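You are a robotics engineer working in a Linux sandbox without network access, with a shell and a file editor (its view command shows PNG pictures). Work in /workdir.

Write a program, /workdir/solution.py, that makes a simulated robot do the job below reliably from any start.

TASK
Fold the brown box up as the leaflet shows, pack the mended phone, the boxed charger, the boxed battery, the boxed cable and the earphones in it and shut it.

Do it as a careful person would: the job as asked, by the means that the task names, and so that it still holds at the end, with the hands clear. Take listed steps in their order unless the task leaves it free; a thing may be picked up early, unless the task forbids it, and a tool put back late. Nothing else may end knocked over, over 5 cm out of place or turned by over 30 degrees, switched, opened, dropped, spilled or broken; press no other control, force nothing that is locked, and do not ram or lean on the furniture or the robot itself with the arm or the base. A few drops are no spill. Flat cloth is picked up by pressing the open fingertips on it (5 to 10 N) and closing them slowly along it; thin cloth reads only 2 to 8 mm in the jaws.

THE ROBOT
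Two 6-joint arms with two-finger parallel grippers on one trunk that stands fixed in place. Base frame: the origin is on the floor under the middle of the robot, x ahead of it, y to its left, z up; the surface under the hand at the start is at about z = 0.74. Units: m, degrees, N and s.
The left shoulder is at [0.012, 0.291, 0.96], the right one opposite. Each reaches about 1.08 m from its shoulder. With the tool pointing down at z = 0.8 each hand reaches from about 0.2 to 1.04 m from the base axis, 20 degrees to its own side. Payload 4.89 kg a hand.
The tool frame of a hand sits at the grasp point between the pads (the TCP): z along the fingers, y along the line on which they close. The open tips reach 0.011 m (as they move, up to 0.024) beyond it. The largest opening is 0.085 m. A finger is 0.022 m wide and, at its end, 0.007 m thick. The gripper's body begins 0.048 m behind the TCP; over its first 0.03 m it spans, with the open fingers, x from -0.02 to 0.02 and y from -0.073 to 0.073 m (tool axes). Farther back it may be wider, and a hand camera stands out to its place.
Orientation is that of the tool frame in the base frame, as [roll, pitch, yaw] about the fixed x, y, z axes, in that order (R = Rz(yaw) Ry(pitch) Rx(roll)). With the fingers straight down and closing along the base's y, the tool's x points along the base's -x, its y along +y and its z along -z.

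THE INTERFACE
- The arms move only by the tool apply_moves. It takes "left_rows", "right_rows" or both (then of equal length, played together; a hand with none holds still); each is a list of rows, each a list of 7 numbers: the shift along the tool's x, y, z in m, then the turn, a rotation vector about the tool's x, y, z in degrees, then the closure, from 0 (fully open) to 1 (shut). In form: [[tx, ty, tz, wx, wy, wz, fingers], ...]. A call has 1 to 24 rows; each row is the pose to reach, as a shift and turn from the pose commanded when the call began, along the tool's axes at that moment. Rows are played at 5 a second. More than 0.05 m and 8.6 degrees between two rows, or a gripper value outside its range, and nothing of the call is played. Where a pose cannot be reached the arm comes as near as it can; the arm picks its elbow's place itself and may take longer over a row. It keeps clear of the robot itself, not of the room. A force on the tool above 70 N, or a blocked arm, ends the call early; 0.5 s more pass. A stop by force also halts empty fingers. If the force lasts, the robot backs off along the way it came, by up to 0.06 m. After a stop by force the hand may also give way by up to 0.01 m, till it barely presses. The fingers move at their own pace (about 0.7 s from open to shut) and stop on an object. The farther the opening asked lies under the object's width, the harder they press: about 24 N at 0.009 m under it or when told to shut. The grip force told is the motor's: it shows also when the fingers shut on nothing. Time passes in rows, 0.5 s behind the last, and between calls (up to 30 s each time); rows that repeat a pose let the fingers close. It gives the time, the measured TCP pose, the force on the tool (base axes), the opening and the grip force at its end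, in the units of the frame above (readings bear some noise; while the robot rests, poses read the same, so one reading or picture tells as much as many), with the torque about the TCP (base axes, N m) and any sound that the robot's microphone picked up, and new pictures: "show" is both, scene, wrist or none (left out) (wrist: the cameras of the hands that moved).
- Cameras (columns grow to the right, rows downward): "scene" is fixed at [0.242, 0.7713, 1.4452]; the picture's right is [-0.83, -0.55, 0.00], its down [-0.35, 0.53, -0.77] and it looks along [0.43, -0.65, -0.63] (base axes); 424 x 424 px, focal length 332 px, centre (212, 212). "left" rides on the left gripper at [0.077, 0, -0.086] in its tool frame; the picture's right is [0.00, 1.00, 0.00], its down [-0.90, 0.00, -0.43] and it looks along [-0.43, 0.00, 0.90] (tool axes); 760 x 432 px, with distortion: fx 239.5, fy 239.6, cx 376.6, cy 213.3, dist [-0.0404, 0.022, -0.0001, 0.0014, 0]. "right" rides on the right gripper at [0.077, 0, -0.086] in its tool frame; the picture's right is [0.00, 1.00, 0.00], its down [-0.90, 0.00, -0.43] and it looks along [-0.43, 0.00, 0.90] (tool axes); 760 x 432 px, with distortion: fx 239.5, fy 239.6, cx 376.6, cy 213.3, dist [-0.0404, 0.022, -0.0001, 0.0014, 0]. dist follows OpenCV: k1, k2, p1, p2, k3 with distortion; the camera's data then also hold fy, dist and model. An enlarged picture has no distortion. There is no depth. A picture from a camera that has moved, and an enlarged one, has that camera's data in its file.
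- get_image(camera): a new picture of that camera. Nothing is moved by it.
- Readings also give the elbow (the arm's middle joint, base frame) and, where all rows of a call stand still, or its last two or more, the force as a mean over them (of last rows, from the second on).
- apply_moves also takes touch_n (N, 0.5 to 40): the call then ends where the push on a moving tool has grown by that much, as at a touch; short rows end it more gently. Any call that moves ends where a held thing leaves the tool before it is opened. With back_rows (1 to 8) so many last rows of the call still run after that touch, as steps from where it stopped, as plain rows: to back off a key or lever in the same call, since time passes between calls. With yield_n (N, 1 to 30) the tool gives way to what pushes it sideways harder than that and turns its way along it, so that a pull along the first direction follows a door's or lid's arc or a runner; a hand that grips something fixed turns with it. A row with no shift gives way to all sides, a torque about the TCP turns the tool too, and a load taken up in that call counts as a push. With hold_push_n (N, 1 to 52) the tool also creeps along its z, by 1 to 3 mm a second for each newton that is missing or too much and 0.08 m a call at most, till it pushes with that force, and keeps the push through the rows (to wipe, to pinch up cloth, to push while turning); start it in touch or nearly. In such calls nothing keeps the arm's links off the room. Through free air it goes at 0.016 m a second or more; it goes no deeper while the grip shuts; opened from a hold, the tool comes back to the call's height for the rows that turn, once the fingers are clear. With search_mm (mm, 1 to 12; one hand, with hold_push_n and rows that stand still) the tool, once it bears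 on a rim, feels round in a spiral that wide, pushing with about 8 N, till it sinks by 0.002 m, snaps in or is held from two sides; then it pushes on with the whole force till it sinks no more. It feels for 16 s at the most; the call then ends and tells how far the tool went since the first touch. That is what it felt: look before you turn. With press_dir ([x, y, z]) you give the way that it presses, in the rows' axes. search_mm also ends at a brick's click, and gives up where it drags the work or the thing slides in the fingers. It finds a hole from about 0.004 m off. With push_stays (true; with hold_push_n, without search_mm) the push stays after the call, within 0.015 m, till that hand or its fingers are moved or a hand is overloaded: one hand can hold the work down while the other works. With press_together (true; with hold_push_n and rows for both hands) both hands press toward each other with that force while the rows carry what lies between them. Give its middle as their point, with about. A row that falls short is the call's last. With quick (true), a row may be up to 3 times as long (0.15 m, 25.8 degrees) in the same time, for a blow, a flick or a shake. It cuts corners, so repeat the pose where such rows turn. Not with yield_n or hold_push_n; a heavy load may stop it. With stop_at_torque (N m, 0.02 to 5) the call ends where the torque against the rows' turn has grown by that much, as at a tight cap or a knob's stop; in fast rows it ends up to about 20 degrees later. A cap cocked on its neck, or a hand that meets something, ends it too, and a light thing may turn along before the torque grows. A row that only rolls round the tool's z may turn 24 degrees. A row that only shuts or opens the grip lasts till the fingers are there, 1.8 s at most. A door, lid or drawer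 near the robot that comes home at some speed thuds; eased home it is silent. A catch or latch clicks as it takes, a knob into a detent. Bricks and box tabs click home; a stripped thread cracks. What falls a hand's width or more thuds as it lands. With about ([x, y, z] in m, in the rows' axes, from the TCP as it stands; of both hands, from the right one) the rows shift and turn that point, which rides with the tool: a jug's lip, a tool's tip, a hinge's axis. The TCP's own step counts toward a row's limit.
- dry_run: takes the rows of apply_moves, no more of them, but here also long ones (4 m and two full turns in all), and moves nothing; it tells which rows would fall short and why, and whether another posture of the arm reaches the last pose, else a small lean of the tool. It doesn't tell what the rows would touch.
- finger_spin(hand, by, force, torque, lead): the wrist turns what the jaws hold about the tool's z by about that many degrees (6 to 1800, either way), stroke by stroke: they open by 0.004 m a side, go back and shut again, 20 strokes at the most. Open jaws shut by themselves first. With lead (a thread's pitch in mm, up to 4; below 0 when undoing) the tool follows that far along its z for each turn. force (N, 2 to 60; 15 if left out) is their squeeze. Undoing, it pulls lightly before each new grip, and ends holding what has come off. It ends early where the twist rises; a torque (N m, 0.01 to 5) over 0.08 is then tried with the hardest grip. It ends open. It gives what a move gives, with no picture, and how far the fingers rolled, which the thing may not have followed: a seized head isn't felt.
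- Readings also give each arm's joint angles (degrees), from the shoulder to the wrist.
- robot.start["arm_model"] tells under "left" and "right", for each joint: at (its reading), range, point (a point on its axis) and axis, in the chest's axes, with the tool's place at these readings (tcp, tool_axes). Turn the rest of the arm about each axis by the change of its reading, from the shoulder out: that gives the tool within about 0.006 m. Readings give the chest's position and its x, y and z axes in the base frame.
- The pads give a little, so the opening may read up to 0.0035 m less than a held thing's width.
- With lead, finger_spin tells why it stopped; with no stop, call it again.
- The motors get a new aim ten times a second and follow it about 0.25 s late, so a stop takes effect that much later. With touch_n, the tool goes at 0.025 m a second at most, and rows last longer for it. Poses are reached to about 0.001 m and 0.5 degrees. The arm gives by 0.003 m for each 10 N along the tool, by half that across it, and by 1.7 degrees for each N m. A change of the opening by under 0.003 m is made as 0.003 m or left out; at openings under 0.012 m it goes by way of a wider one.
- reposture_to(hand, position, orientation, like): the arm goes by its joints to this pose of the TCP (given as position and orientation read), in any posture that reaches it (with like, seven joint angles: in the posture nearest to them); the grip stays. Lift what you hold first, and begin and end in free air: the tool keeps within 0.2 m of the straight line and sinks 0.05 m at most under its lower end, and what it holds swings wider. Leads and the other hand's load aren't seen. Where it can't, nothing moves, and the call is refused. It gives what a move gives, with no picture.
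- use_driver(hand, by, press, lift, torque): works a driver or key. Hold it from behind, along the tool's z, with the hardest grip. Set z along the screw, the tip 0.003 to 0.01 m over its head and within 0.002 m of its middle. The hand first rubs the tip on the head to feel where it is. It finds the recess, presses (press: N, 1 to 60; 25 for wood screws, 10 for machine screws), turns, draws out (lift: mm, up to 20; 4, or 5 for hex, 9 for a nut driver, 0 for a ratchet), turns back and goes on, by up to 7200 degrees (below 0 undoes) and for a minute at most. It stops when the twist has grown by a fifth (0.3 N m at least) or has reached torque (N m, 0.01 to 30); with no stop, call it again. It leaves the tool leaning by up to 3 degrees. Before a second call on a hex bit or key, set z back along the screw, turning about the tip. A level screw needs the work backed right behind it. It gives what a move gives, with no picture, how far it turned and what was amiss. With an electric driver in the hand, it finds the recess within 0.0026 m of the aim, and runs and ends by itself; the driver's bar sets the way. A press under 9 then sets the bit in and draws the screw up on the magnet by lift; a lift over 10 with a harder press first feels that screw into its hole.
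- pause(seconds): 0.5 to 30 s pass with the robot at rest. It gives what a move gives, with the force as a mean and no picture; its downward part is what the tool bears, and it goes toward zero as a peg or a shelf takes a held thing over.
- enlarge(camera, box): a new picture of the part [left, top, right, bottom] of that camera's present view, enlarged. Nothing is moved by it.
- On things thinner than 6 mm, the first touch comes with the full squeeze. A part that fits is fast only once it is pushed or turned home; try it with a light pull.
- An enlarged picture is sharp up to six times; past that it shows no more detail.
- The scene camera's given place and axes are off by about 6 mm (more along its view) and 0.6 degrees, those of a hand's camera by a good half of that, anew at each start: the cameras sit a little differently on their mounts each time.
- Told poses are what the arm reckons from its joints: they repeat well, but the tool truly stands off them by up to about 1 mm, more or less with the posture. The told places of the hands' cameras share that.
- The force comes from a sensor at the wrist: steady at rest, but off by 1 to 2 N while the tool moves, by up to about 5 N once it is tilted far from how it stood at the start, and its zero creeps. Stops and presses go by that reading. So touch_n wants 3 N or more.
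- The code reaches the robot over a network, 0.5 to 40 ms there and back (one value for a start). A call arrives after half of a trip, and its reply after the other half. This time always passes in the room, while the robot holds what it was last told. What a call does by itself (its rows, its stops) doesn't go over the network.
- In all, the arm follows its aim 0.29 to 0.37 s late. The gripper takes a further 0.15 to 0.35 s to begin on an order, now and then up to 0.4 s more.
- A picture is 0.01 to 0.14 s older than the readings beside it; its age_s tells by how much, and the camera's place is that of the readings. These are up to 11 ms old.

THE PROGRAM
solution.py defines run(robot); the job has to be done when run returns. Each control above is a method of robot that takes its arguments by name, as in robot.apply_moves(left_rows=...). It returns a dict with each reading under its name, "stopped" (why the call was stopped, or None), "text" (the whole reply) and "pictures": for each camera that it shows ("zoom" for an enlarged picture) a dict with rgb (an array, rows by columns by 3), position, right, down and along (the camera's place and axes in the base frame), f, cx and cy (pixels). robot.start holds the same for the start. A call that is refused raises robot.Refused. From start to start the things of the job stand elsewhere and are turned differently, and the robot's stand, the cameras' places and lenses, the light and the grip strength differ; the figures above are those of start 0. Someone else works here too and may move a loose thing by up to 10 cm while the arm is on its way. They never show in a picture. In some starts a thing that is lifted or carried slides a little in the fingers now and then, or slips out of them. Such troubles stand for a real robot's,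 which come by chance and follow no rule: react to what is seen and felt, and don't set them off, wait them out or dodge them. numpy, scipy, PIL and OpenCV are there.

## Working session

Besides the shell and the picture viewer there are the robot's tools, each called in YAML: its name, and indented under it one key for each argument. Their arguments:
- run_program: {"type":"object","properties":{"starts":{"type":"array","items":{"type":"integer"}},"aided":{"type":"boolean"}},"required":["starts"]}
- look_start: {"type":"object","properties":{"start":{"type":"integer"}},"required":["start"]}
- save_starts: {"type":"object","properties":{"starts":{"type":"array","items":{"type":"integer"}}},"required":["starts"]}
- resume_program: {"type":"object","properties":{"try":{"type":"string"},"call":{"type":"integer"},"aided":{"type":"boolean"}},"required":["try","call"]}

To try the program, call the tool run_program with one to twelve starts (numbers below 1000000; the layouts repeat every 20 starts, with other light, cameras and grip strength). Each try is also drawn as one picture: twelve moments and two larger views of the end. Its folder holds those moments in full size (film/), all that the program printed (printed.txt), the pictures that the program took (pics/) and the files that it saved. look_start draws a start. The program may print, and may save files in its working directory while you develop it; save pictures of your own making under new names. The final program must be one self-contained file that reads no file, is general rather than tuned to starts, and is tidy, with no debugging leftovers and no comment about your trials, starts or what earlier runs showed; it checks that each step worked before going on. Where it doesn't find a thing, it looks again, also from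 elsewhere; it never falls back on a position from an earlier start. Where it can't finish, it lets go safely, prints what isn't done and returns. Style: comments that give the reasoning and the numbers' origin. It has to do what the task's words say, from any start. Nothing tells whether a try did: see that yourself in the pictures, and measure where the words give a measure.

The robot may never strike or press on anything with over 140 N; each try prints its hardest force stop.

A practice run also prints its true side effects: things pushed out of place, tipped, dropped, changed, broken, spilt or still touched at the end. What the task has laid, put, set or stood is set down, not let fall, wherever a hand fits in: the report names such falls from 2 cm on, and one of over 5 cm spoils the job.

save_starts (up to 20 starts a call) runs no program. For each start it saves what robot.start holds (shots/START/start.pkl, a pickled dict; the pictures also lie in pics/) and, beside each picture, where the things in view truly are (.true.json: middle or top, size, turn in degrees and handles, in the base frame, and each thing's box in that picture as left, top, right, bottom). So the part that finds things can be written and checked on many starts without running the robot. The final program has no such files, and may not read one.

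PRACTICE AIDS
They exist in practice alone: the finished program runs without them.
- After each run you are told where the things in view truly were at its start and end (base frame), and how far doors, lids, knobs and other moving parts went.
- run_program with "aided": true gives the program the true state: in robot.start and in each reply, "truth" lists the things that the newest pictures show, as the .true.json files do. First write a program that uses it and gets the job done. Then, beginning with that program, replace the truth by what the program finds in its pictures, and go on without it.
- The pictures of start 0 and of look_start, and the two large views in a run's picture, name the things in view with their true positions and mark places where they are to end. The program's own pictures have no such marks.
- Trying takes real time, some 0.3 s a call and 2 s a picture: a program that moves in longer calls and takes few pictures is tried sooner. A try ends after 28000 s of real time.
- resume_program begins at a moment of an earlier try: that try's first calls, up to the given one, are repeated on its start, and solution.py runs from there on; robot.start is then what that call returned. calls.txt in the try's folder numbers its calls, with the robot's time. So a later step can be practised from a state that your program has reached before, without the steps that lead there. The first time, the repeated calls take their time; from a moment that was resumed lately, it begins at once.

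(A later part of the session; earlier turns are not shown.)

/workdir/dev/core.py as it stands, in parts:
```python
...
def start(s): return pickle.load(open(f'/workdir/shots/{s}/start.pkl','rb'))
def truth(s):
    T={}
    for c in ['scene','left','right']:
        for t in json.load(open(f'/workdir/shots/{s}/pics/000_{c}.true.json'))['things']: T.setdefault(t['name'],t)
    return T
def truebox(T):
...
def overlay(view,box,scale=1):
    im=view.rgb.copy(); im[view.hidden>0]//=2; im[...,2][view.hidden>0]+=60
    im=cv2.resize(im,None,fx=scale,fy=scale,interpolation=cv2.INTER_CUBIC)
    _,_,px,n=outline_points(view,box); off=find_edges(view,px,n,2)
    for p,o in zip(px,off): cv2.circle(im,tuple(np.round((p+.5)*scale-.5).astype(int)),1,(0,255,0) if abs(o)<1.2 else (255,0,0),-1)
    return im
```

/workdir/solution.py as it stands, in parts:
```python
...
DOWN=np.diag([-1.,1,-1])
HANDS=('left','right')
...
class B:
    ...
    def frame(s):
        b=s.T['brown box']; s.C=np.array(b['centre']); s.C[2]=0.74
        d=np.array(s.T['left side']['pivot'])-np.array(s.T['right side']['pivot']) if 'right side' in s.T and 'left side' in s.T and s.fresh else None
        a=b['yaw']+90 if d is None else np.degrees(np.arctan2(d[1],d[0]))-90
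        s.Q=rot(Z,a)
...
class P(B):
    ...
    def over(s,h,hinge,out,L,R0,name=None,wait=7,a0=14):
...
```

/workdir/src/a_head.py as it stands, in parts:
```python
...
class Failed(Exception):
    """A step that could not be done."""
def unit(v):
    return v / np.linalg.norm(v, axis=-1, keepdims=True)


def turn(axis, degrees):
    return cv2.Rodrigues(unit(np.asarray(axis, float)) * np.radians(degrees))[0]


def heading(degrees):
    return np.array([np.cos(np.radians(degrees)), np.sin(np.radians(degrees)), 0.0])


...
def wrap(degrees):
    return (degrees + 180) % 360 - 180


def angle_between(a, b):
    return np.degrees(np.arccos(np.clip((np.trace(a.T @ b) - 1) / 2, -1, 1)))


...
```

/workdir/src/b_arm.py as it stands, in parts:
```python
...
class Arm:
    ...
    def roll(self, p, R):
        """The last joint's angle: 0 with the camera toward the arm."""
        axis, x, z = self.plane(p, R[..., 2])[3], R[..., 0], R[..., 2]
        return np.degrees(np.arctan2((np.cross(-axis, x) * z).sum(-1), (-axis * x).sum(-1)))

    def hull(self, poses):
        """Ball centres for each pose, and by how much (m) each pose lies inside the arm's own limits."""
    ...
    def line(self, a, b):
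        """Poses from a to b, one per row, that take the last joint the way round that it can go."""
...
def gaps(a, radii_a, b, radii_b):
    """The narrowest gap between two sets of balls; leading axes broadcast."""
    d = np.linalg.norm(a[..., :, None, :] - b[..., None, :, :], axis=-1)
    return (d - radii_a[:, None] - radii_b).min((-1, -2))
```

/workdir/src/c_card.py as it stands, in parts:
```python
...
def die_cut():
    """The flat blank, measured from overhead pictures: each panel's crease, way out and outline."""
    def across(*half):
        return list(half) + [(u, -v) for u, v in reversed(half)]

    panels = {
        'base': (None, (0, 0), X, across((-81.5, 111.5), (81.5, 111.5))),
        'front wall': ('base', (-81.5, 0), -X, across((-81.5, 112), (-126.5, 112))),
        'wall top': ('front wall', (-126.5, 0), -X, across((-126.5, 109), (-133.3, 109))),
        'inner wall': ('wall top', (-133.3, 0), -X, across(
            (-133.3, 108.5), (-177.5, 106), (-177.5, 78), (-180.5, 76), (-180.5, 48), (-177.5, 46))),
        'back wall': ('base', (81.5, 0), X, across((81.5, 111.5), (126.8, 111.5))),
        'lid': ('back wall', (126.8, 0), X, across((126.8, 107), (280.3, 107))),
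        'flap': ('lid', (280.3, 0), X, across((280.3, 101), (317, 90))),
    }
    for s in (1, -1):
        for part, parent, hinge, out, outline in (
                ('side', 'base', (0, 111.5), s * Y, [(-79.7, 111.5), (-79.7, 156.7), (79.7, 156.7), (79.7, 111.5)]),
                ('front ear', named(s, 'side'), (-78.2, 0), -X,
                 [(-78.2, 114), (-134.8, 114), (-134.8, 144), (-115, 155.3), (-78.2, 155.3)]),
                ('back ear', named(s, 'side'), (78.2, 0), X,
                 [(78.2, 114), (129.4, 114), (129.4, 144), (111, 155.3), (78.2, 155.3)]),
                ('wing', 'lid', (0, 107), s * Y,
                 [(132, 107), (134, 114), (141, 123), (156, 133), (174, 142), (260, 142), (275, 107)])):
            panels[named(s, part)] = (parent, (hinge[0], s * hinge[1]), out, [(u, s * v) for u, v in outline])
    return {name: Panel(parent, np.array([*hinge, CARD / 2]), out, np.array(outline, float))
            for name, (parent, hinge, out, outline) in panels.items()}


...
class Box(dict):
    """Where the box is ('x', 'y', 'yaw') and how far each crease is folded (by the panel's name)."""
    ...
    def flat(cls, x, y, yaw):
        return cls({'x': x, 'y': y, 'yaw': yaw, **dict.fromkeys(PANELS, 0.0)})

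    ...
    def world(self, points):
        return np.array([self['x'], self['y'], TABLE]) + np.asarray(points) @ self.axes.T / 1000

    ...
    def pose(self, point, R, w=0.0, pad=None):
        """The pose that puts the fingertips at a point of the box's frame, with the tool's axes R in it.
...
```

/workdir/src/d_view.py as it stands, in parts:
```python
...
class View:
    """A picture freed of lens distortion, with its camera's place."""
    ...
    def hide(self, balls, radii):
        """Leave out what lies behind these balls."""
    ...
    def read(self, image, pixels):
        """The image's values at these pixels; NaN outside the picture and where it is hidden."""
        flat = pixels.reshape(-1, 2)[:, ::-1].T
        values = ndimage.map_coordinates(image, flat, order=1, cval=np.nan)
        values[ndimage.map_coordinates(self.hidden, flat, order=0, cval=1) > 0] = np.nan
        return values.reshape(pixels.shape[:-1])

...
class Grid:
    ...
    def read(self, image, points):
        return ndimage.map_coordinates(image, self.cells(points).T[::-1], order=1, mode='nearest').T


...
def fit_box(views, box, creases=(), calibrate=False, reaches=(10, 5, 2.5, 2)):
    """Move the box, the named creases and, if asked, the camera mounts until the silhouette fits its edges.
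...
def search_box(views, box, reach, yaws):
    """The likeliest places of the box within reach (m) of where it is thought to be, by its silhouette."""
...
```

View /workdir/pics/t.png

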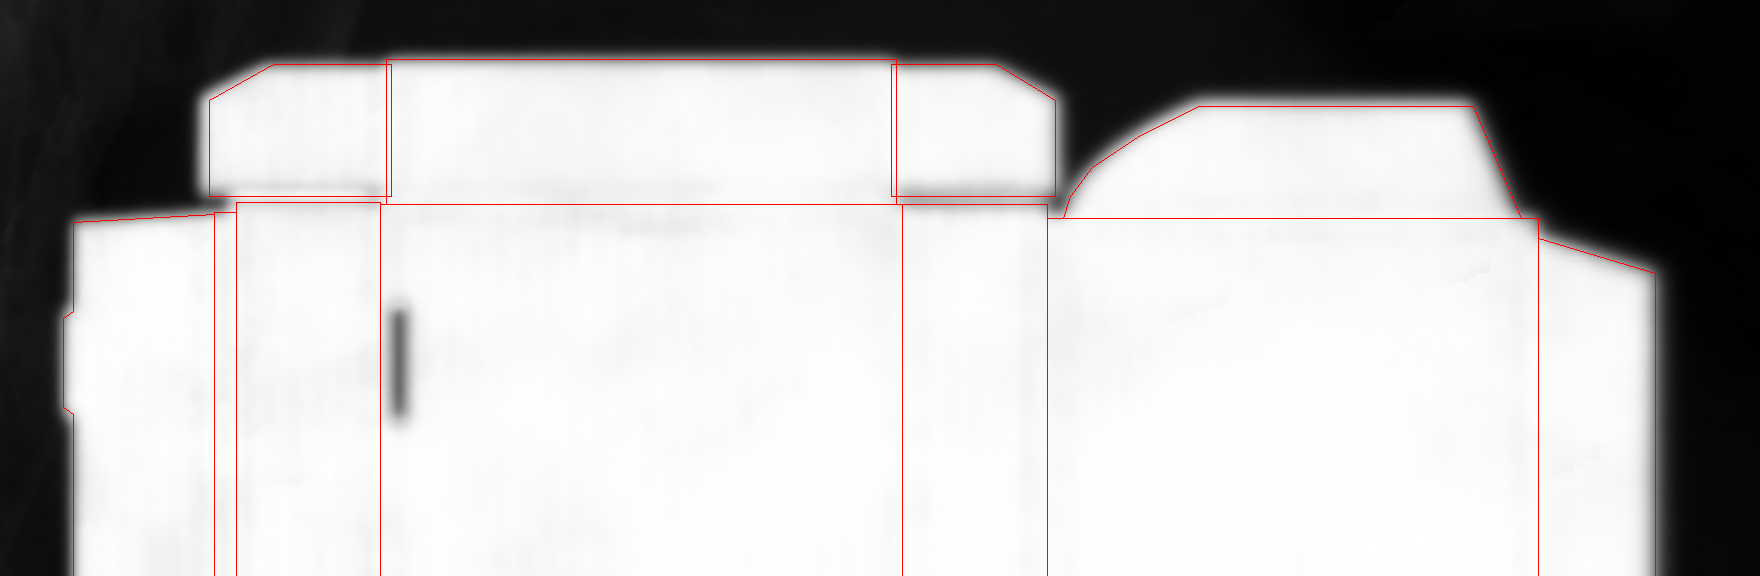

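```bash
cd /workdir; python3 - <<'E'
s=open('src/c_card.py').read()
s=s.replace("[(-78.2, 114), (-134.8, 114), (-134.8, 144), (-115, 155.3), (-78.2, 155.3)]","[(-78.2, 114), (-137.3, 114), (-137.3, 145), (-116, 155), (-78.2, 155)]")
s=s.replace("[(78.2, 114), (129.4, 114), (129.4, 144), (111, 155.3), (78.2, 155.3)]","[(78.2, 114), (130.3, 114), (130.3, 145), (111, 155), (78.2, 155)]")
s=s.replace("[(132, 107), (134, 114), (141, 123), (156, 133), (174, 142), (260, 142), (275, 107)]","[(131, 107), (134, 115), (141, 123), (156, 134), (173, 143), (259, 143), (273.5, 107)]")
open('src/c_card.py','w').write(s)
E
cat > src/g_rig.py <<'E'
# ---------------------------------------------------------------------------------------------- moving

class Rig:
    """The robot's two hands, driven by poses in the base frame."""

    def __init__(self, robot):
        self.robot, self.readings = robot, dict(robot.start)
        self.arms = {hand: Arm(robot.start, hand) for hand in HANDS}
        self.mounts = {camera: np.zeros(6) for camera in HANDS + ('scene',)}
        self.at = {hand: self.measured(hand) for hand in HANDS}   # the poses last commanded
        self.sounds = ''

    def note(self, reply):
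        self.readings.update(reply)
        self.sounds += str(reply.get('heard') or '')
        return reply

    def measured(self, hand):
        R = Rotation.from_euler('xyz', self.readings[hand + '_orientation'], degrees=True).as_matrix()
        return Pose(np.array(self.readings[hand + '_position']), R, min(self.width(hand), OPEN))

    def width(self, hand):
        return 1000 * self.readings[hand + '_grip_width']

    def force(self, hand):
        return np.array(self.readings[hand + '_ft_force'])

    def balls(self, hand):
        return self.arms[hand].hull([self.at[hand]])[0][0]

    def view(self, camera, picture=None):
        if picture is None:
            picture = self.note(self.robot.get_image(camera=camera))['pictures'][camera]
        view = View(picture, camera, self.mounts)
        for hand in HANDS:
            shown = slice(0, 16) if hand == camera else slice(None)
            view.hide(self.balls(hand)[shown], Arm.RADII[shown])
        return view

    def wait(self, seconds):
        self.note(self.robot.pause(seconds=seconds))

    def play(self, paths, step=0.04, rest=0, **options):
        """Take each hand through its poses, by at most step (m) a row, then stand for rest rows.

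        Returns why the robot stopped early, or None.
        """
        rows = {hand: [self.at[hand]] for hand in paths}
        for goals in zip(*paths.values()):
            legs = [(rows[hand][-1], goal) for hand, goal in zip(paths, goals)]
            count = int(np.ceil(max(max(np.linalg.norm(b.p - a.p) / step, angle_between(a.R, b.R) / 8, 1)
                                    for a, b in legs) - 1e-6))
            for hand, (a, b) in zip(paths, legs):
                spin = Rotation.from_matrix(a.R.T @ b.R).as_rotvec()
                rows[hand] += [Pose(a.p + (b.p - a.p) * k, a.R @ cv2.Rodrigues(spin * k)[0], b.w)
                               for k in np.arange(1, count + 1) / count]
        rows = {hand: poses[1:] + poses[-1:] * rest for hand, poses in rows.items()}
        for first in range(0, len(next(iter(rows.values()))), 24):
            batch = {hand: poses[first:first + 24] for hand, poses in rows.items()}
            stopped = self.note(self.robot.apply_moves(
                **{hand + '_rows': [self.row(hand, pose) for pose in poses] for hand, poses in batch.items()},
                **options))['stopped']
            for hand, poses in batch.items():
                goal, now, force = poses[-1], self.measured(hand), self.force(hand)
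                if 'hold_push_n' in options:
                    # The command lies deeper than the tool by the arm's give: 0.3 mm/N along it, 0.2 across.
                    goal = goal._replace(p=now.p - now.R @ ([2e-4, 2e-4, 3e-4] * (force @ now.R)))
                elif stopped:
                    goal = now._replace(w=goal.w)
                elif np.linalg.norm(now.p - goal.p) > 0.006 + 0.0004 * np.linalg.norm(force):
                    goal, stopped = now._replace(w=goal.w), 'the arm fell short of its pose'
                self.at[hand] = goal
            if stopped:
                return stopped
        return None

    def row(self, hand, pose):
        p, R, _ = self.at[hand]
        spin = np.degrees(Rotation.from_matrix(R.T @ pose.R).as_rotvec())
        return [float(value) for value in (*((pose.p - p) @ R), *spin, 1 - pose.w / OPEN)]

    def move(self, hand, *poses, **options):
        """A move that nothing is expected to stop."""
        stopped = self.play({hand: poses}, **options)
        if stopped:
            raise Failed(f'the {hand} hand was stopped: {stopped}')

    def touch(self, hand, pose, newtons=3, step=0.002):
        """Go slowly toward a pose; tells whether something was touched on the way."""
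        return self.play({hand: [pose]}, step, touch_n=newtons) is not None

    def push(self, hand, way, newtons, rows=6):
        """Creep along a direction of the base frame until the tool pushes that hard, and keep pushing."""
        self.play({hand: [self.at[hand]]}, rest=rows, hold_push_n=newtons, push_stays=True,
                  press_dir=[float(value) for value in way @ self.at[hand].R])

    def grip(self, hand, w):
        """Set the opening where the hand stands. Card that gives way can end this early, which does no harm."""
        self.play({hand: [self.at[hand]._replace(w=w)]}, rest=3)

    def resync(self, hand):
        """In free air the measured pose is the commanded one; this clears what contacts have left over."""
        self.at[hand] = self.measured(hand)._replace(w=self.at[hand].w)


def aimed(eye, target, side):
    """The open hand with its camera at eye, on the given level side of the tool, looking at the target.

    The target shows 12 degrees above the middle of the picture, clear of the fingers.
    """
    sight = unit(target - eye)
    y = unit(np.cross(sight, side))
    z = turn(y, 13) @ sight
    R = np.array([np.cross(y, z), y, z]).T
    return Pose(eye - R @ [0.077, 0, -0.086], R, OPEN)


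E
cat > dev/s1.py <<'E'
import pickle
def run(robot):
    rig=Rig(robot); data=[]
    def shot(c,p=None):
        if p is None: p=rig.note(robot.get_image(camera=c))['pictures'][c]
        data.append((c,p,dict(rig.at))); return rig.view(c,p)
    V=[shot(c,robot.start['pictures'][c]) for c in ('left','right','scene')]
    box,q=max((fit_box(V,g) for g in search_box(V,Box.flat(0.6,0,0),0.6,range(0,360,5))),key=lambda f:f[1])
    mid=box.world([60,0,0])
    for hand in HANDS:
        arm=rig.arms[hand]; other=rig.balls(OTHER[hand]); home=unit((arm.base-mid)*[1,1,0])
        for want in (0,-140*arm.inward):
            best=None
            for back in (0,0.1,0.2,0.3):
                for a in range(0,360,20):
                    A=aimed(mid+home*back+Z*0.36,mid,heading(a)); A=A._replace(p=A.p+home*0.05); B=A._replace(p=A.p-home*0.1)
                    path=arm.line(rig.at[hand],A)+[B]; balls,ok=arm.hull(path)
                    if ok.min()<0 or gaps(balls,Arm.RADII,other,Arm.RADII).min()<0.02: continue
                    c=abs(arm.roll(A.p,A.R)-want)+back*300
                    if best is None or c<best[0]: best=(c,path,back)
            print(hand,want,best and (best[0],best[2]))
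            if best:
                rig.move(hand,*best[1][:-1],rest=1); shot(hand); rig.move(hand,best[1][-1],rest=1); shot(hand)
                print(arm.roll(*rig.at[hand][:2]),rig.readings[hand+'_joint angles'][-1],(rig.balls(hand)[4]-rig.readings[hand+'_elbow']).round(3))
        park=Pose(np.array([0.42,-0.3*arm.inward,1.02]),DOWN,OPEN)
        rig.move(hand,*arm.line(rig.at[hand],park))
    pickle.dump((data[0:0]+[(c,p,{h:tuple(a) for h,a in at.items()}) for c,p,at in data]),open('survey.pkl','wb'))
E
cat src/[a-y]_*.py dev/s1.py > solution.py
```

```text
(no output)
```

run_program:
  starts: [1,7,3,4,10,15]

```text
start 1: the program ran to its end; ended at 29 s after 18 calls; force stops 0; side effects: none; picture: runs/044_start1/film.png
truly, at the start (base frame, m): brown box middle [0.647, 0.351, 0.741], turned 31.0 degrees; mended phone middle [0.913, 0.196, 0.754], turned -158.0 degrees; brown box inside top [0.647, 0.352, 0.743], turned 31.0 degrees; boxed charger middle [0.966, 0.119, 0.758], turned -165.0 degrees; boxed battery middle [0.867, 0.085, 0.754], turned -156.0 degrees; boxed cable middle [0.995, 0.034, 0.755], turned -159.0 degrees; earphones middle [0.896, 0.0, 0.755], turned -167.0 degrees; brown box left side middle [0.532, 0.283, 0.741], turned to 0.0 degrees (shut 90.0, open 0.0); brown box left back ear middle [0.48, 0.372, 0.741], turned to 0.0 degrees (shut 90.0, open 0.0); brown box back wall middle [0.595, 0.441, 0.741], turned to -0.0 degrees (shut 90.0, open 0.0); brown box left front ear middle [0.586, 0.191, 0.741], turned to -0.0 degrees (shut 90.0, open 0.0); brown box left lid wing middle [0.436, 0.466, 0.741], turned to 0.0 degrees (shut 90.0, open 0.0); brown box front wall middle [0.7, 0.261, 0.741], turned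 to -0.0 degrees (shut 90.0, open 0.0); brown box lid middle [0.544, 0.526, 0.741], turned to 0.0 degrees (shut 90.0, open 0.0); brown box wall top middle [0.714, 0.239, 0.741], turned to -0.0 degrees (shut 90.0, open 0.0); brown box inner wall middle [0.726, 0.217, 0.741], turned to -0.0 degrees (shut 90.0, open 0.0)
truly, at the end (base frame, m): brown box middle [0.647, 0.351, 0.741], turned 31.0 degrees; mended phone middle [0.913, 0.196, 0.754], turned -158.0 degrees; brown box inside top [0.647, 0.352, 0.743], turned 31.0 degrees; boxed charger middle [0.966, 0.119, 0.758], turned -165.0 degrees; boxed battery middle [0.867, 0.085, 0.754], turned -156.0 degrees; boxed cable middle [0.995, 0.034, 0.755], turned -159.0 degrees; earphones middle [0.896, 0.0, 0.755], turned -167.0 degrees; brown box left back ear middle [0.48, 0.372, 0.741], turned to 0.0 degrees (shut 90.0, open 0.0); brown box left side middle [0.532, 0.283, 0.741], turned to 0.0 degrees (shut 90.0, open 0.0); brown box left lid wing middle [0.436, 0.466, 0.741], turned to 0.0 degrees (shut 90.0, open 0.0); brown box left front ear middle [0.586, 0.191, 0.741], turned to -0.0 degrees (shut 90.0, open 0.0); brown box back wall middle [0.595, 0.441, 0.741], turned to -0.0 degrees (shut 90.0, open 0.0); brown box lid middle [0.544, 0.526, 0.741], turned to 0.0 degrees (shut 90.0, open 0.0); brown box front wall middle [0.7, 0.261, 0.741], turned to -0.0 degrees (shut 90.0, open 0.0); brown box wall top middle [0.714, 0.239, 0.741], turned to -0.0 degrees (shut 90.0, open 0.0); brown box lid flap middle [0.496, 0.608, 0.741], turned to 0.0 degrees (shut 90.0, open 0.0)
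truly, parts that move: brown box left side turns from 90 (shut) to 0 (open) degrees: 0 at the start, 0 to 0 on the way, 0 at the end; brown box left back ear turns from 90 (shut) to 0 (open) degrees: 0 at the start, 0 to 0 on the way, 0 at the end; brown box back wall turns from 90 (shut) to 0 (open) degrees: -0 at the start, -0 to -0 on the way, -0 at the end; brown box left front ear turns from 90 (shut) to 0 (open) degrees: -0 at the start, -0 to -0 on the way, -0 at the end; brown box left lid wing turns from 90 (shut) to 0 (open) degrees: 0 at the start, 0 to 0 on the way, 0 at the end; brown box front wall turns from 90 (shut) to 0 (open) degrees: -0 at the start, -0 to -0 on the way, -0 at the end; brown box lid turns from 90 (shut) to 0 (open) degrees: 0 at the start, 0 to 0 on the way, 0 at the end; brown box wall top turns from 90 (shut) to 0 (open) degrees: -0 at the start, -0 to -0 on the way, -0 at the end
left 0 (np.float64(5.1840199199954275), 0)
-7.451890559981998 7.4 [ 0.004 -0.02   0.001]
left 140.0 (np.float64(7.181766290480539), 0)
145.59304400457228 -145.5 [ 0.001 -0.02   0.001]
right 0 (np.float64(83.75567930191055), 0.2)
25.541441877401716 25.5 [-0.014  0.014  0.   ]
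right -140.0 (np.float64(223.75567930191053), 0.2)
25.54144187740171 25.5 [-0.013  0.015 -0.   ]

start 7: the program ran to its end; ended at 29 s after 18 calls; force stops 0; side effects: none; picture: runs/044_start7/film.png
truly, at the start (base frame, m): brown box middle [0.57, 0.38, 0.741], turned -63.0 degrees; mended phone middle [0.813, 0.176, 0.754], turned -91.0 degrees; brown box inside top [0.572, 0.38, 0.743], turned -63.0 degrees; boxed charger middle [0.905, 0.195, 0.758], turned -98.0 degrees; boxed battery middle [0.897, 0.09, 0.754], turned -89.0 degrees; boxed cable middle [0.994, 0.189, 0.755], turned -92.0 degrees; earphones middle [0.987, 0.084, 0.755], turned -100.0 degrees; brown box back wall middle [0.663, 0.428, 0.741], turned to -0.0 degrees (shut 90.0, open 0.0); brown box left back ear middle [0.6, 0.546, 0.741], turned to 0.0 degrees (shut 90.0, open 0.0); brown box lid middle [0.751, 0.473, 0.741], turned to 0.0 degrees (shut 90.0, open 0.0); brown box left side middle [0.508, 0.499, 0.741], turned to 0.0 degrees (shut 90.0, open 0.0); brown box left lid wing middle [0.696, 0.585, 0.741], turned to 0.0 degrees (shut 90.0, open 0.0); brown box right back ear middle [0.724, 0.309, 0.741], turned to 0.0 degrees (shut 90.0, open 0.0); brown box right side middle [0.632, 0.261, 0.741], turned to 0.0 degrees (shut 90.0, open 0.0); brown box front wall middle [0.478, 0.332, 0.741], turned to -0.0 degrees (shut 90.0, open 0.0); brown box right lid wing middle [0.81, 0.364, 0.741], turned to 0.0 degrees (shut 90.0, open 0.0)
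truly, at the end (base frame, m): brown box middle [0.57, 0.38, 0.741], turned -63.0 degrees; mended phone middle [0.813, 0.176, 0.754], turned -91.0 degrees; brown box inside top [0.572, 0.38, 0.743], turned -63.0 degrees; boxed charger middle [0.905, 0.195, 0.758], turned -98.0 degrees; boxed battery middle [0.897, 0.09, 0.754], turned -89.0 degrees; boxed cable middle [0.994, 0.189, 0.755], turned -92.0 degrees; earphones middle [0.987, 0.084, 0.755], turned -100.0 degrees; brown box inner wall middle [0.432, 0.308, 0.741], turned to -0.0 degrees (shut 90.0, open 0.0); brown box wall top middle [0.455, 0.32, 0.741], turned to -0.0 degrees (shut 90.0, open 0.0); brown box front wall middle [0.478, 0.332, 0.741], turned to -0.0 degrees (shut 90.0, open 0.0); brown box right front ear middle [0.537, 0.212, 0.741], turned to -0.0 degrees (shut 90.0, open 0.0); brown box left front ear middle [0.414, 0.449, 0.741], turned to -0.0 degrees (shut 90.0, open 0.0); brown box right side middle [0.632, 0.261, 0.741], turned to 0.0 degrees (shut 90.0, open 0.0); brown box left side middle [0.508, 0.499, 0.741], turned to 0.0 degrees (shut 90.0, open 0.0); brown box back wall middle [0.663, 0.428, 0.741], turned to -0.0 degrees (shut 90.0, open 0.0); brown box right back ear middle [0.724, 0.309, 0.741], turned to 0.0 degrees (shut 90.0, open 0.0)
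truly, parts that move: brown box back wall turns from 90 (shut) to 0 (open) degrees: -0 at the start, -0 to -0 on the way, -0 at the end; brown box left back ear turns from 90 (shut) to 0 (open) degrees: 0 at the start, 0 to 0 on the way, 0 at the end; brown box lid turns from 90 (shut) to 0 (open) degrees: 0 at the start, 0 to 0 on the way, 0 at the end; brown box left side turns from 90 (shut) to 0 (open) degrees: 0 at the start, 0 to 0 on the way, 0 at the end; brown box left lid wing turns from 90 (shut) to 0 (open) degrees: 0 at the start, 0 to 0 on the way, 0 at the end; brown box right back ear turns from 90 (shut) to 0 (open) degrees: 0 at the start, 0 to 0 on the way, 0 at the end; brown box right side turns from 90 (shut) to 0 (open) degrees: 0 at the start, 0 to 0 on the way, 0 at the end; brown box front wall turns from 90 (shut) to 0 (open) degrees: -0 at the start, -0 to -0 on the way, -0 at the end
left 0 (np.float64(5.259048141795381), 0)
-7.484123729317883 7.5 [ 0.005 -0.02  -0.001]
left 140.0 (np.float64(7.185902896376064), 0)
145.63290964239374 -145.6 [ 0.001 -0.02  -0.   ]
right 0 (np.float64(83.60829560465189), 0.2)
25.37158528084992 25.2 [-0.014  0.015  0.   ]
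right -140.0 (np.float64(223.6082956046519), 0.2)
25.37158528084992 25.2 [-0.014  0.015 -0.   ]

start 3: the program ran to its end; ended at 38 s after 20 calls; force stops 0; side effects: none; picture: runs/044_start3/film.png
truly, at the start (base frame, m): brown box middle [0.484, -0.044, 0.741], turned -70.0 degrees; mended phone middle [0.697, -0.332, 0.754], turned 140.0 degrees; brown box inside top [0.485, -0.043, 0.743], turned -70.0 degrees; boxed charger middle [0.653, -0.415, 0.758], turned 133.0 degrees; boxed battery middle [0.577, -0.343, 0.754], turned 142.0 degrees; boxed cable middle [0.592, -0.48, 0.755], turned 139.0 degrees; earphones middle [0.515, -0.408, 0.755], turned 131.0 degrees; brown box back wall middle [0.582, -0.009, 0.741], turned to -0.0 degrees (shut 90.0, open 0.0); brown box right back ear middle [0.626, -0.135, 0.741], turned to 0.0 degrees (shut 90.0, open 0.0); brown box right side middle [0.529, -0.17, 0.741], turned to 0.0 degrees (shut 90.0, open 0.0); brown box lid middle [0.675, 0.024, 0.741], turned to 0.0 degrees (shut 90.0, open 0.0); brown box left back ear middle [0.536, 0.117, 0.741], turned to 0.0 degrees (shut 90.0, open 0.0); brown box right lid wing middle [0.72, -0.092, 0.741], turned to 0.0 degrees (shut 90.0, open 0.0); brown box left side middle [0.438, 0.082, 0.741], turned to 0.0 degrees (shut 90.0, open 0.0); brown box front wall middle [0.385, -0.079, 0.741], turned to -0.0 degrees (shut 90.0, open 0.0); brown box left lid wing middle [0.636, 0.142, 0.741], turned to 0.0 degrees (shut 90.0, open 0.0)
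truly, at the end (base frame, m): brown box middle [0.484, -0.044, 0.741], turned -70.0 degrees; mended phone middle [0.697, -0.332, 0.754], turned 140.0 degrees; brown box inside top [0.485, -0.043, 0.743], turned -70.0 degrees; boxed charger middle [0.653, -0.415, 0.758], turned 133.0 degrees; boxed battery middle [0.577, -0.343, 0.754], turned 142.0 degrees; boxed cable middle [0.592, -0.48, 0.755], turned 139.0 degrees; earphones middle [0.515, -0.408, 0.755], turned 131.0 degrees; brown box right front ear middle [0.428, -0.206, 0.741], turned to -0.0 degrees (shut 90.0, open 0.0); brown box right side middle [0.529, -0.17, 0.741], turned to 0.0 degrees (shut 90.0, open 0.0); small black mat middle [0.61, -0.381, 0.743], turned 137.0 degrees; brown box left back ear middle [0.536, 0.117, 0.741], turned to 0.0 degrees (shut 90.0, open 0.0); brown box left side middle [0.438, 0.082, 0.741], turned to 0.0 degrees (shut 90.0, open 0.0); brown box inner wall middle [0.337, -0.096, 0.741], turned to -0.0 degrees (shut 90.0, open 0.0); brown box wall top middle [0.361, -0.088, 0.741], turned to -0.0 degrees (shut 90.0, open 0.0); brown box front wall middle [0.385, -0.079, 0.741], turned to -0.0 degrees (shut 90.0, open 0.0); brown box right back ear middle [0.626, -0.135, 0.741], turned to 0.0 degrees (shut 90.0, open 0.0)
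truly, parts that move: brown box back wall turns from 90 (shut) to 0 (open) degrees: -0 at the start, -0 to -0 on the way, -0 at the end; brown box right back ear turns from 90 (shut) to 0 (open) degrees: 0 at the start, 0 to 0 on the way, 0 at the end; brown box right side turns from 90 (shut) to 0 (open) degrees: 0 at the start, 0 to 0 on the way, 0 at the end; brown box lid turns from 90 (shut) to 0 (open) degrees: 0 at the start, 0 to 0 on the way, 0 at the end; brown box left back ear turns from 90 (shut) to 0 (open) degrees: 0 at the start, 0 to 0 on the way, 0 at the end; brown box right lid wing turns from 90 (shut) to 0 (open) degrees: 0 at the start, 0 to 0 on the way, 0 at the end; brown box left side turns from 90 (shut) to 0 (open) degrees: 0 at the start, 0 to 0 on the way, 0 at the end; brown box front wall turns from 90 (shut) to 0 (open) degrees: -0 at the start, -0 to -0 on the way, -0 at the end
left 0 (np.float64(8.159606101590743), 0)
6.793814413426239 -6.5 [-0.012 -0.016  0.001]
left 140.0 (np.float64(4.339962626918208), 0)
143.28004644708736 -143.2 [-0.013 -0.016  0.   ]
right 0 (np.float64(4.86977418776025), 0)
6.716487925556109 6.6 [-0.009  0.017 -0.   ]
right -140.0 (np.float64(8.71867586343555), 0)
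-147.40586531758012 -147.2 [-0.011  0.016 -0.   ]

start 4: the program ran to its end; ended at 38 s after 20 calls; force stops 0; side effects: none; picture: runs/044_start4/film.png
truly, at the start (base frame, m): brown box middle [0.583, -0.06, 0.741], turned -109.0 degrees; mended phone middle [0.545, -0.514, 0.754], turned 12.0 degrees; brown box inside top [0.584, -0.06, 0.743], turned -109.0 degrees; boxed charger middle [0.507, -0.429, 0.758], turned 5.0 degrees; boxed battery middle [0.61, -0.413, 0.754], turned 14.0 degrees; boxed cable middle [0.493, -0.34, 0.755], turned 11.0 degrees; earphones middle [0.596, -0.324, 0.755], turned 3.0 degrees; brown box front wall middle [0.484, -0.025, 0.741], turned to -0.0 degrees (shut 90.0, open 0.0); brown box wall top middle [0.46, -0.017, 0.741], turned to -0.0 degrees (shut 90.0, open 0.0); brown box left side middle [0.627, 0.067, 0.741], turned to 0.0 degrees (shut 90.0, open 0.0); brown box left front ear middle [0.527, 0.102, 0.741], turned to -0.0 degrees (shut 90.0, open 0.0); brown box inner wall middle [0.436, -0.008, 0.741], turned to 0.0 degrees (shut 90.0, open 0.0); brown box back wall middle [0.681, -0.095, 0.741], turned to -0.0 degrees (shut 90.0, open 0.0); small black mat middle [0.56, -0.416, 0.743], turned 9.0 degrees; brown box right side middle [0.538, -0.186, 0.741], turned to 0.0 degrees (shut 90.0, open 0.0); brown box left back ear middle [0.725, 0.032, 0.741], turned to 0.0 degrees (shut 90.0, open 0.0)
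truly, at the end (base frame, m): brown box middle [0.583, -0.06, 0.741], turned -109.0 degrees; mended phone middle [0.545, -0.514, 0.754], turned 12.0 degrees; brown box inside top [0.584, -0.06, 0.743], turned -109.0 degrees; boxed charger middle [0.507, -0.429, 0.758], turned 5.0 degrees; boxed battery middle [0.61, -0.413, 0.754], turned 14.0 degrees; boxed cable middle [0.493, -0.34, 0.755], turned 11.0 degrees; earphones middle [0.596, -0.324, 0.755], turned 3.0 degrees; brown box right front ear middle [0.437, -0.151, 0.741], turned to -0.0 degrees (shut 90.0, open 0.0); brown box right side middle [0.538, -0.186, 0.741], turned to 0.0 degrees (shut 90.0, open 0.0); small black mat middle [0.56, -0.416, 0.743], turned 9.0 degrees; brown box left front ear middle [0.527, 0.102, 0.741], turned to -0.0 degrees (shut 90.0, open 0.0); brown box right back ear middle [0.636, -0.221, 0.741], turned to 0.0 degrees (shut 90.0, open 0.0); white plug middle [0.527, 0.519, 0.751], turned -90.0 degrees; white lead middle [0.433, 0.565, 0.749]; brown box front wall middle [0.484, -0.025, 0.741], turned to -0.0 degrees (shut 90.0, open 0.0); brown box wall top middle [0.46, -0.017, 0.741], turned to -0.0 degrees (shut 90.0, open 0.0)
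truly, parts that move: brown box front wall turns from 90 (shut) to 0 (open) degrees: -0 at the start, -0 to -0 on the way, -0 at the end; brown box wall top turns from 90 (shut) to 0 (open) degrees: -0 at the start, -0 to -0 on the way, -0 at the end; brown box left side turns from 90 (shut) to 0 (open) degrees: 0 at the start, 0 to 0 on the way, 0 at the end; brown box left front ear turns from 90 (shut) to 0 (open) degrees: -0 at the start, -0 to -0 on the way, -0 at the end; brown box inner wall turns from 90 (shut) to 0 (open) degrees: 0 at the start, 0 to 0 on the way, 0 at the end; brown box back wall turns from 90 (shut) to 0 (open) degrees: -0 at the start, -0 to -0 on the way, -0 at the end; brown box right side turns from 90 (shut) to 0 (open) degrees: 0 at the start, 0 to 0 on the way, 0 at the end; brown box left back ear turns from 90 (shut) to 0 (open) degrees: 0 at the start, 0 to 0 on the way, 0 at the end
left 0 (np.float64(36.07865633316194), 0.1)
-8.007840011878761 8.2 [-0.008 -0.018 -0.001]
left 140.0 (np.float64(5.659813526874245), 0)
144.87671198820948 -144.7 [-0.012 -0.016 -0.001]
right 0 (np.float64(1.515602943657435), 0)
-0.07701927236160112 -0.2 [-0.007  0.019  0.   ]
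right -140.0 (np.float64(4.7452002719471125), 0)
-134.4591883949015 -134.4 [-0.01   0.017  0.   ]

start 10: the program ran to its end; ended at 38 s after 21 calls; force stops 0; side effects: none; picture: runs/044_start10/film.png
truly, at the start (base frame, m): brown box middle [0.606, -0.025, 0.741], turned -3.0 degrees; mended phone middle [0.741, -0.54, 0.754], turned 42.0 degrees; brown box inside top [0.606, -0.023, 0.743], turned -3.0 degrees; boxed charger middle [0.664, -0.486, 0.758], turned 35.0 degrees; boxed battery middle [0.746, -0.419, 0.754], turned 44.0 degrees; boxed cable middle [0.607, -0.416, 0.755], turned 41.0 degrees; earphones middle [0.689, -0.35, 0.755], turned 33.0 degrees; brown box front wall middle [0.602, -0.129, 0.741], turned to -0.0 degrees (shut 90.0, open 0.0); brown box left side middle [0.472, -0.019, 0.741], turned to 0.0 degrees (shut 90.0, open 0.0); brown box wall top middle [0.601, -0.155, 0.741], turned to -0.0 degrees (shut 90.0, open 0.0); brown box left front ear middle [0.468, -0.125, 0.741], turned to -0.0 degrees (shut 90.0, open 0.0); brown box inner wall middle [0.599, -0.18, 0.741], turned to -0.0 degrees (shut 90.0, open 0.0); brown box back wall middle [0.611, 0.08, 0.741], turned to -0.0 degrees (shut 90.0, open 0.0); brown box left back ear middle [0.477, 0.085, 0.741], turned to 0.0 degrees (shut 90.0, open 0.0); brown box right side middle [0.74, -0.031, 0.741], turned to 0.0 degrees (shut 90.0, open 0.0); brown box right front ear middle [0.735, -0.137, 0.741], turned to -0.0 degrees (shut 90.0, open 0.0)
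truly, at the end (base frame, m): brown box middle [0.606, -0.025, 0.741], turned -3.0 degrees; mended phone middle [0.741, -0.54, 0.754], turned 42.0 degrees; brown box inside top [0.606, -0.023, 0.743], turned -3.0 degrees; boxed charger middle [0.664, -0.486, 0.758], turned 35.0 degrees; boxed battery middle [0.746, -0.419, 0.754], turned 44.0 degrees; boxed cable middle [0.607, -0.416, 0.755], turned 41.0 degrees; earphones middle [0.689, -0.35, 0.755], turned 33.0 degrees; brown box left lid wing middle [0.491, 0.187, 0.741], turned to 0.0 degrees (shut 90.0, open 0.0); brown box left front ear middle [0.468, -0.125, 0.741], turned to -0.0 degrees (shut 90.0, open 0.0); brown box lid flap middle [0.62, 0.273, 0.741], turned to 0.0 degrees (shut 90.0, open 0.0); brown box inner wall middle [0.599, -0.18, 0.741], turned to -0.0 degrees (shut 90.0, open 0.0); brown box left back ear middle [0.477, 0.085, 0.741], turned to 0.0 degrees (shut 90.0, open 0.0); brown box lid middle [0.615, 0.178, 0.741], turned to 0.0 degrees (shut 90.0, open 0.0); brown box wall top middle [0.601, -0.155, 0.741], turned to -0.0 degrees (shut 90.0, open 0.0); brown box front wall middle [0.602, -0.129, 0.741], turned to -0.0 degrees (shut 90.0, open 0.0); brown box left side middle [0.472, -0.019, 0.741], turned to 0.0 degrees (shut 90.0, open 0.0)
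truly, parts that move: brown box front wall turns from 90 (shut) to 0 (open) degrees: -0 at the start, -0 to -0 on the way, -0 at the end; brown box left side turns from 90 (shut) to 0 (open) degrees: 0 at the start, 0 to 0 on the way, 0 at the end; brown box wall top turns from 90 (shut) to 0 (open) degrees: -0 at the start, -0 to -0 on the way, -0 at the end; brown box left front ear turns from 90 (shut) to 0 (open) degrees: -0 at the start, -0 to -0 on the way, -0 at the end; brown box inner wall turns from 90 (shut) to 0 (open) degrees: -0 at the start, -0 to -0 on the way, -0 at the end; brown box back wall turns from 90 (shut) to 0 (open) degrees: -0 at the start, -0 to -0 on the way, -0 at the end; brown box left back ear turns from 90 (shut) to 0 (open) degrees: 0 at the start, 0 to 0 on the way, 0 at the end; brown box right side turns from 90 (shut) to 0 (open) degrees: 0 at the start, 0 to 0 on the way, 0 at the end
left 0 (np.float64(1.9855521799477622), 0)
-3.5079588493522995 3.7 [-0.008 -0.018  0.   ]
left 140.0 (np.float64(9.591709383799241), 0)
129.7046160080097 -129.5 [-0.011 -0.017  0.001]
right 0 (np.float64(23.519407294187292), 0)
25.32435482192109 25.3 [-0.009  0.018  0.   ]
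right -140.0 (np.float64(7.348547890638855), 0)
-146.41223488021774 -146.3 [-0.012  0.016 -0.   ]

start 15: the program ran to its end; ended at 37 s after 21 calls; force stops 0; side effects: none; picture: runs/044_start15/film.png
truly, at the start (base frame, m): brown box middle [0.561, 0.025, 0.741], turned -102.0 degrees; mended phone middle [0.653, -0.287, 0.754], turned -129.0 degrees; brown box inside top [0.563, 0.024, 0.743], turned -102.0 degrees; boxed charger middle [0.736, -0.33, 0.758], turned -136.0 degrees; boxed battery middle [0.665, -0.407, 0.754], turned -127.0 degrees; boxed cable middle [0.803, -0.39, 0.755], turned -130.0 degrees; earphones middle [0.732, -0.468, 0.755], turned -138.0 degrees; brown box back wall middle [0.663, 0.004, 0.741], turned to -0.0 degrees (shut 90.0, open 0.0); brown box lid middle [0.76, -0.016, 0.741], turned to 0.0 degrees (shut 90.0, open 0.0); brown box left back ear middle [0.69, 0.135, 0.741], turned to 0.0 degrees (shut 90.0, open 0.0); brown box right back ear middle [0.636, -0.127, 0.741], turned to 0.0 degrees (shut 90.0, open 0.0); brown box left side middle [0.588, 0.156, 0.741], turned to 0.0 degrees (shut 90.0, open 0.0); brown box right side middle [0.534, -0.107, 0.741], turned to 0.0 degrees (shut 90.0, open 0.0); brown box left lid wing middle [0.788, 0.105, 0.741], turned to 0.0 degrees (shut 90.0, open 0.0); brown box right lid wing middle [0.738, -0.138, 0.741], turned to 0.0 degrees (shut 90.0, open 0.0); brown box front wall middle [0.459, 0.046, 0.741], turned to -0.0 degrees (shut 90.0, open 0.0)
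truly, at the end (base frame, m): brown box middle [0.561, 0.025, 0.741], turned -102.0 degrees; mended phone middle [0.653, -0.287, 0.754], turned -129.0 degrees; brown box inside top [0.563, 0.024, 0.743], turned -102.0 degrees; boxed charger middle [0.736, -0.33, 0.758], turned -136.0 degrees; boxed battery middle [0.665, -0.407, 0.754], turned -127.0 degrees; boxed cable middle [0.803, -0.39, 0.755], turned -130.0 degrees; earphones middle [0.732, -0.468, 0.755], turned -138.0 degrees; brown box left front ear middle [0.483, 0.177, 0.741], turned to -0.0 degrees (shut 90.0, open 0.0); brown box right front ear middle [0.43, -0.085, 0.741], turned to -0.0 degrees (shut 90.0, open 0.0); brown box left side middle [0.588, 0.156, 0.741], turned to 0.0 degrees (shut 90.0, open 0.0); brown box right side middle [0.534, -0.107, 0.741], turned to 0.0 degrees (shut 90.0, open 0.0); brown box inner wall middle [0.409, 0.056, 0.741], turned to -0.0 degrees (shut 90.0, open 0.0); brown box wall top middle [0.434, 0.051, 0.741], turned to -0.0 degrees (shut 90.0, open 0.0); brown box front wall middle [0.459, 0.046, 0.741], turned to -0.0 degrees (shut 90.0, open 0.0); brown box right back ear middle [0.636, -0.127, 0.741], turned to 0.0 degrees (shut 90.0, open 0.0); small black mat middle [0.703, -0.374, 0.743], turned -132.0 degrees
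truly, parts that move: brown box back wall turns from 90 (shut) to 0 (open) degrees: -0 at the start, -0 to -0 on the way, -0 at the end; brown box lid turns from 90 (shut) to 0 (open) degrees: 0 at the start, 0 to 0 on the way, 0 at the end; brown box left back ear turns from 90 (shut) to 0 (open) degrees: 0 at the start, 0 to 0 on the way, 0 at the end; brown box right back ear turns from 90 (shut) to 0 (open) degrees: 0 at the start, 0 to 0 on the way, 0 at the end; brown box left side turns from 90 (shut) to 0 (open) degrees: 0 at the start, 0 to 0 on the way, 0 at the end; brown box right side turns from 90 (shut) to 0 (open) degrees: 0 at the start, 0 to 0 on the way, 0 at the end; brown box left lid wing turns from 90 (shut) to 0 (open) degrees: 0 at the start, 0 to 0 on the way, 0 at the end; brown box right lid wing turns from 90 (shut) to 0 (open) degrees: 0 at the start, 0 to 0 on the way, 0 at the end
left 0 (np.float64(3.208476917568767), 0)
-4.6701189483364764 4.7 [-0.009 -0.017  0.   ]
left 140.0 (np.float64(10.943648899080785), 0)
128.41985451383127 -128.4 [-0.011 -0.016  0.001]
right 0 (np.float64(21.78825030319157), 0)
23.585908851136402 23.7 [-0.007  0.019 -0.002]
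right -140.0 (np.float64(9.598202344737444), 0)
-148.59346333547373 -148.5 [-0.011  0.017  0.   ]
```

```bash
cd /workdir; cat >> dev/core.py <<'E'
def loadviews(path,s):
    D=pickle.load(open(path,'rb')); m={c:np.zeros(6) for c in('left','right','scene')}; S=start(s%20); arms={h:Arm(S,h) for h in HANDS}; V=[]
    for c,p,at in D:
        v=View(p,c,m)
        for h in HANDS:
            sh=slice(0,16) if h==c else slice(None); v.hide(arms[h].hull([Pose(*at[h])])[0][0][sh],Arm.RADII[sh])
        V.append(v)
    return V
def err(b,tb): return np.round([(b['x']-tb['x'])*1000,(b['y']-tb['y'])*1000,wrap(b['yaw']-tb['yaw'])],1)
E
cat > dev/t3.py <<'E'
exec(open('/workdir/dev/core.py').read())
ims=[]
for s in (1,7,3,4,10,15):
    V=loadviews(f'runs/044_start{s}/survey.pkl',s); tb=truebox(truth(s))
    b,q=max((fit_box(V[:3],g) for g in search_box(V[:3],Box.flat(0.6,0,0),0.6,range(0,360,5))),key=lambda f:f[1])
    b,q=fit_box(V,b,calibrate=True,reaches=(10,5,2.5,2,2))
    print(s,round(q,2),err(b,tb),{k:(v*[1000,1000,1000,1,1,1]).round(1).tolist() for k,v in V[0].mounts.items()})
    print('   ',[(err(f[0],b).tolist(),round(float(f[1]),2)) for f in (fit_box([v],b) for v in V[3:])])
    if s in (1,4): ims+=[overlay(v,b)[::2,::2] for v in V[3:]]
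Image.fromarray(np.vstack([np.hstack(ims[i:i+4]) for i in range(0,16,4)])).save('pics/t.png')
E
python3 dev/t3.py
```

```text
1 0.92 [-0.7  2.2 -0. ] {'left': [-0.7, -1.5, -4.1, -0.1, 0.1, -0.1], 'right': [-0.1, 0.5, 3.8, -0.1, -0.2, -0.1], 'scene': [-3.2, 2.1, 0.0, -0.2, -0.7, -0.2]}
    [([-0.0, -0.0, 0.1], 0.92), ([-0.1, -0.1, -0.0], 0.92), ([0.2, -0.2, 0.1], 0.95), ([-0.3, 0.1, -0.1], 0.93), ([0.1, -0.2, 0.0], 0.93), ([0.3, 0.3, -0.2], 0.89), ([0.0, -0.5, 0.0], 0.91), ([0.0, -0.0, -0.2], 0.9)]
7 0.9 [ 1.7 -1.1 -0.1] {'left': [2.4, -0.4, -1.0, -0.0, -0.0, 0.0], 'right': [3.8, 1.4, -0.5, -0.1, 0.0, -0.2], 'scene': [-0.3, -1.1, 0.3, 0.3, -0.1, -0.2]}
    [([-0.2, -0.2, -0.0], 0.85), ([0.2, 0.1, -0.0], 0.97), ([0.2, 0.1, -0.0], 0.92), ([-0.2, -0.1, -0.0], 0.93), ([0.1, 0.1, 0.0], 0.88), ([-0.3, -0.3, 0.0], 0.99), ([0.1, 0.2, 0.0], 0.89), ([-0.2, -0.1, -0.0], 0.98)]
3 0.8 [-0.3  0.4  0.1] {'left': [1.1, 3.2, 1.9, 0.1, 0.1, 0.0], 'right': [2.7, -0.8, 7.8, 0.2, -0.1, 0.2], 'scene': [-1.0, 0.8, -0.4, -0.1, -0.3, 0.1]}
    [([-0.5, -0.3, 0.1], 0.89), ([-0.4, 0.0, 0.0], 0.99), ([-1.7, 4.9, -0.0], 0.98), ([-1.6, 4.4, 0.1], 0.91), ([0.3, 0.1, -0.1], 0.91), ([0.2, -0.4, -0.0], 0.95), ([0.2, -0.1, 0.0], 0.93), ([-0.0, -0.1, -0.0], 0.94)]
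4 0.93 [-0.4  1.1 -0. ] {'left': [-1.2, -1.2, 1.0, -0.2, 0.1, -0.5], 'right': [0.6, -0.3, 0.5, -0.0, -0.0, 0.3], 'scene': [0.1, 3.3, -0.7, -0.6, 0.0, -0.1]}
    [([-0.3, 0.3, 0.1], 0.98), ([-0.7, 0.3, 0.0], 1.0), ([-0.2, 0.5, -0.1], 0.98), ([-0.2, 0.0, -0.1], 0.93), ([0.1, -0.3, -0.0], 1.0), ([0.3, -0.4, -0.0], 1.0), ([-0.1, -0.3, -0.0], 1.0), ([0.2, -0.3, 0.1], 0.99)]
10 0.78 [-1.2 -1.   0.1] {'left': [0.5, 0.2, -8.6, -0.3, 0.1, -0.2], 'right': [-2.2, -2.9, 3.0, -0.0, -0.2, -0.1], 'scene': [3.3, 0.8, -2.2, 0.1, 0.7, -0.0]}
    [([0.1, 0.0, 0.0], 0.97), ([-0.1, -0.2, -0.2], 0.95), ([0.2, -0.1, 0.0], 0.99), ([-0.4, -0.0, 0.0], 0.89), ([0.0, 0.3, 0.1], 0.93), ([-0.2, -0.2, 0.1], 0.89), ([0.5, 6.7, 0.0], 0.9), ([0.3, 6.0, 0.0], 0.88)]
15 0.92 [-0.5  1.4  0.1] {'left': [0.1, -0.7, -1.4, 0.0, -0.1, 0.2], 'right': [-3.1, 1.6, -3.6, -0.2, 0.5, -0.2], 'scene': [-1.3, 1.6, -2.2, 0.0, -0.3, 0.0]}
    [([0.3, 0.2, 0.1], 0.87), ([-0.1, 0.1, 0.0], 0.98), ([-0.3, 0.4, 0.0], 0.92), ([-0.3, 0.1, 0.0], 0.93), ([0.2, -0.4, -0.1], 0.98), ([-0.1, -0.1, -0.0], 1.0), ([1.7, -0.5, -0.2], 0.97), ([1.7, -0.8, -0.1], 0.93)]
```

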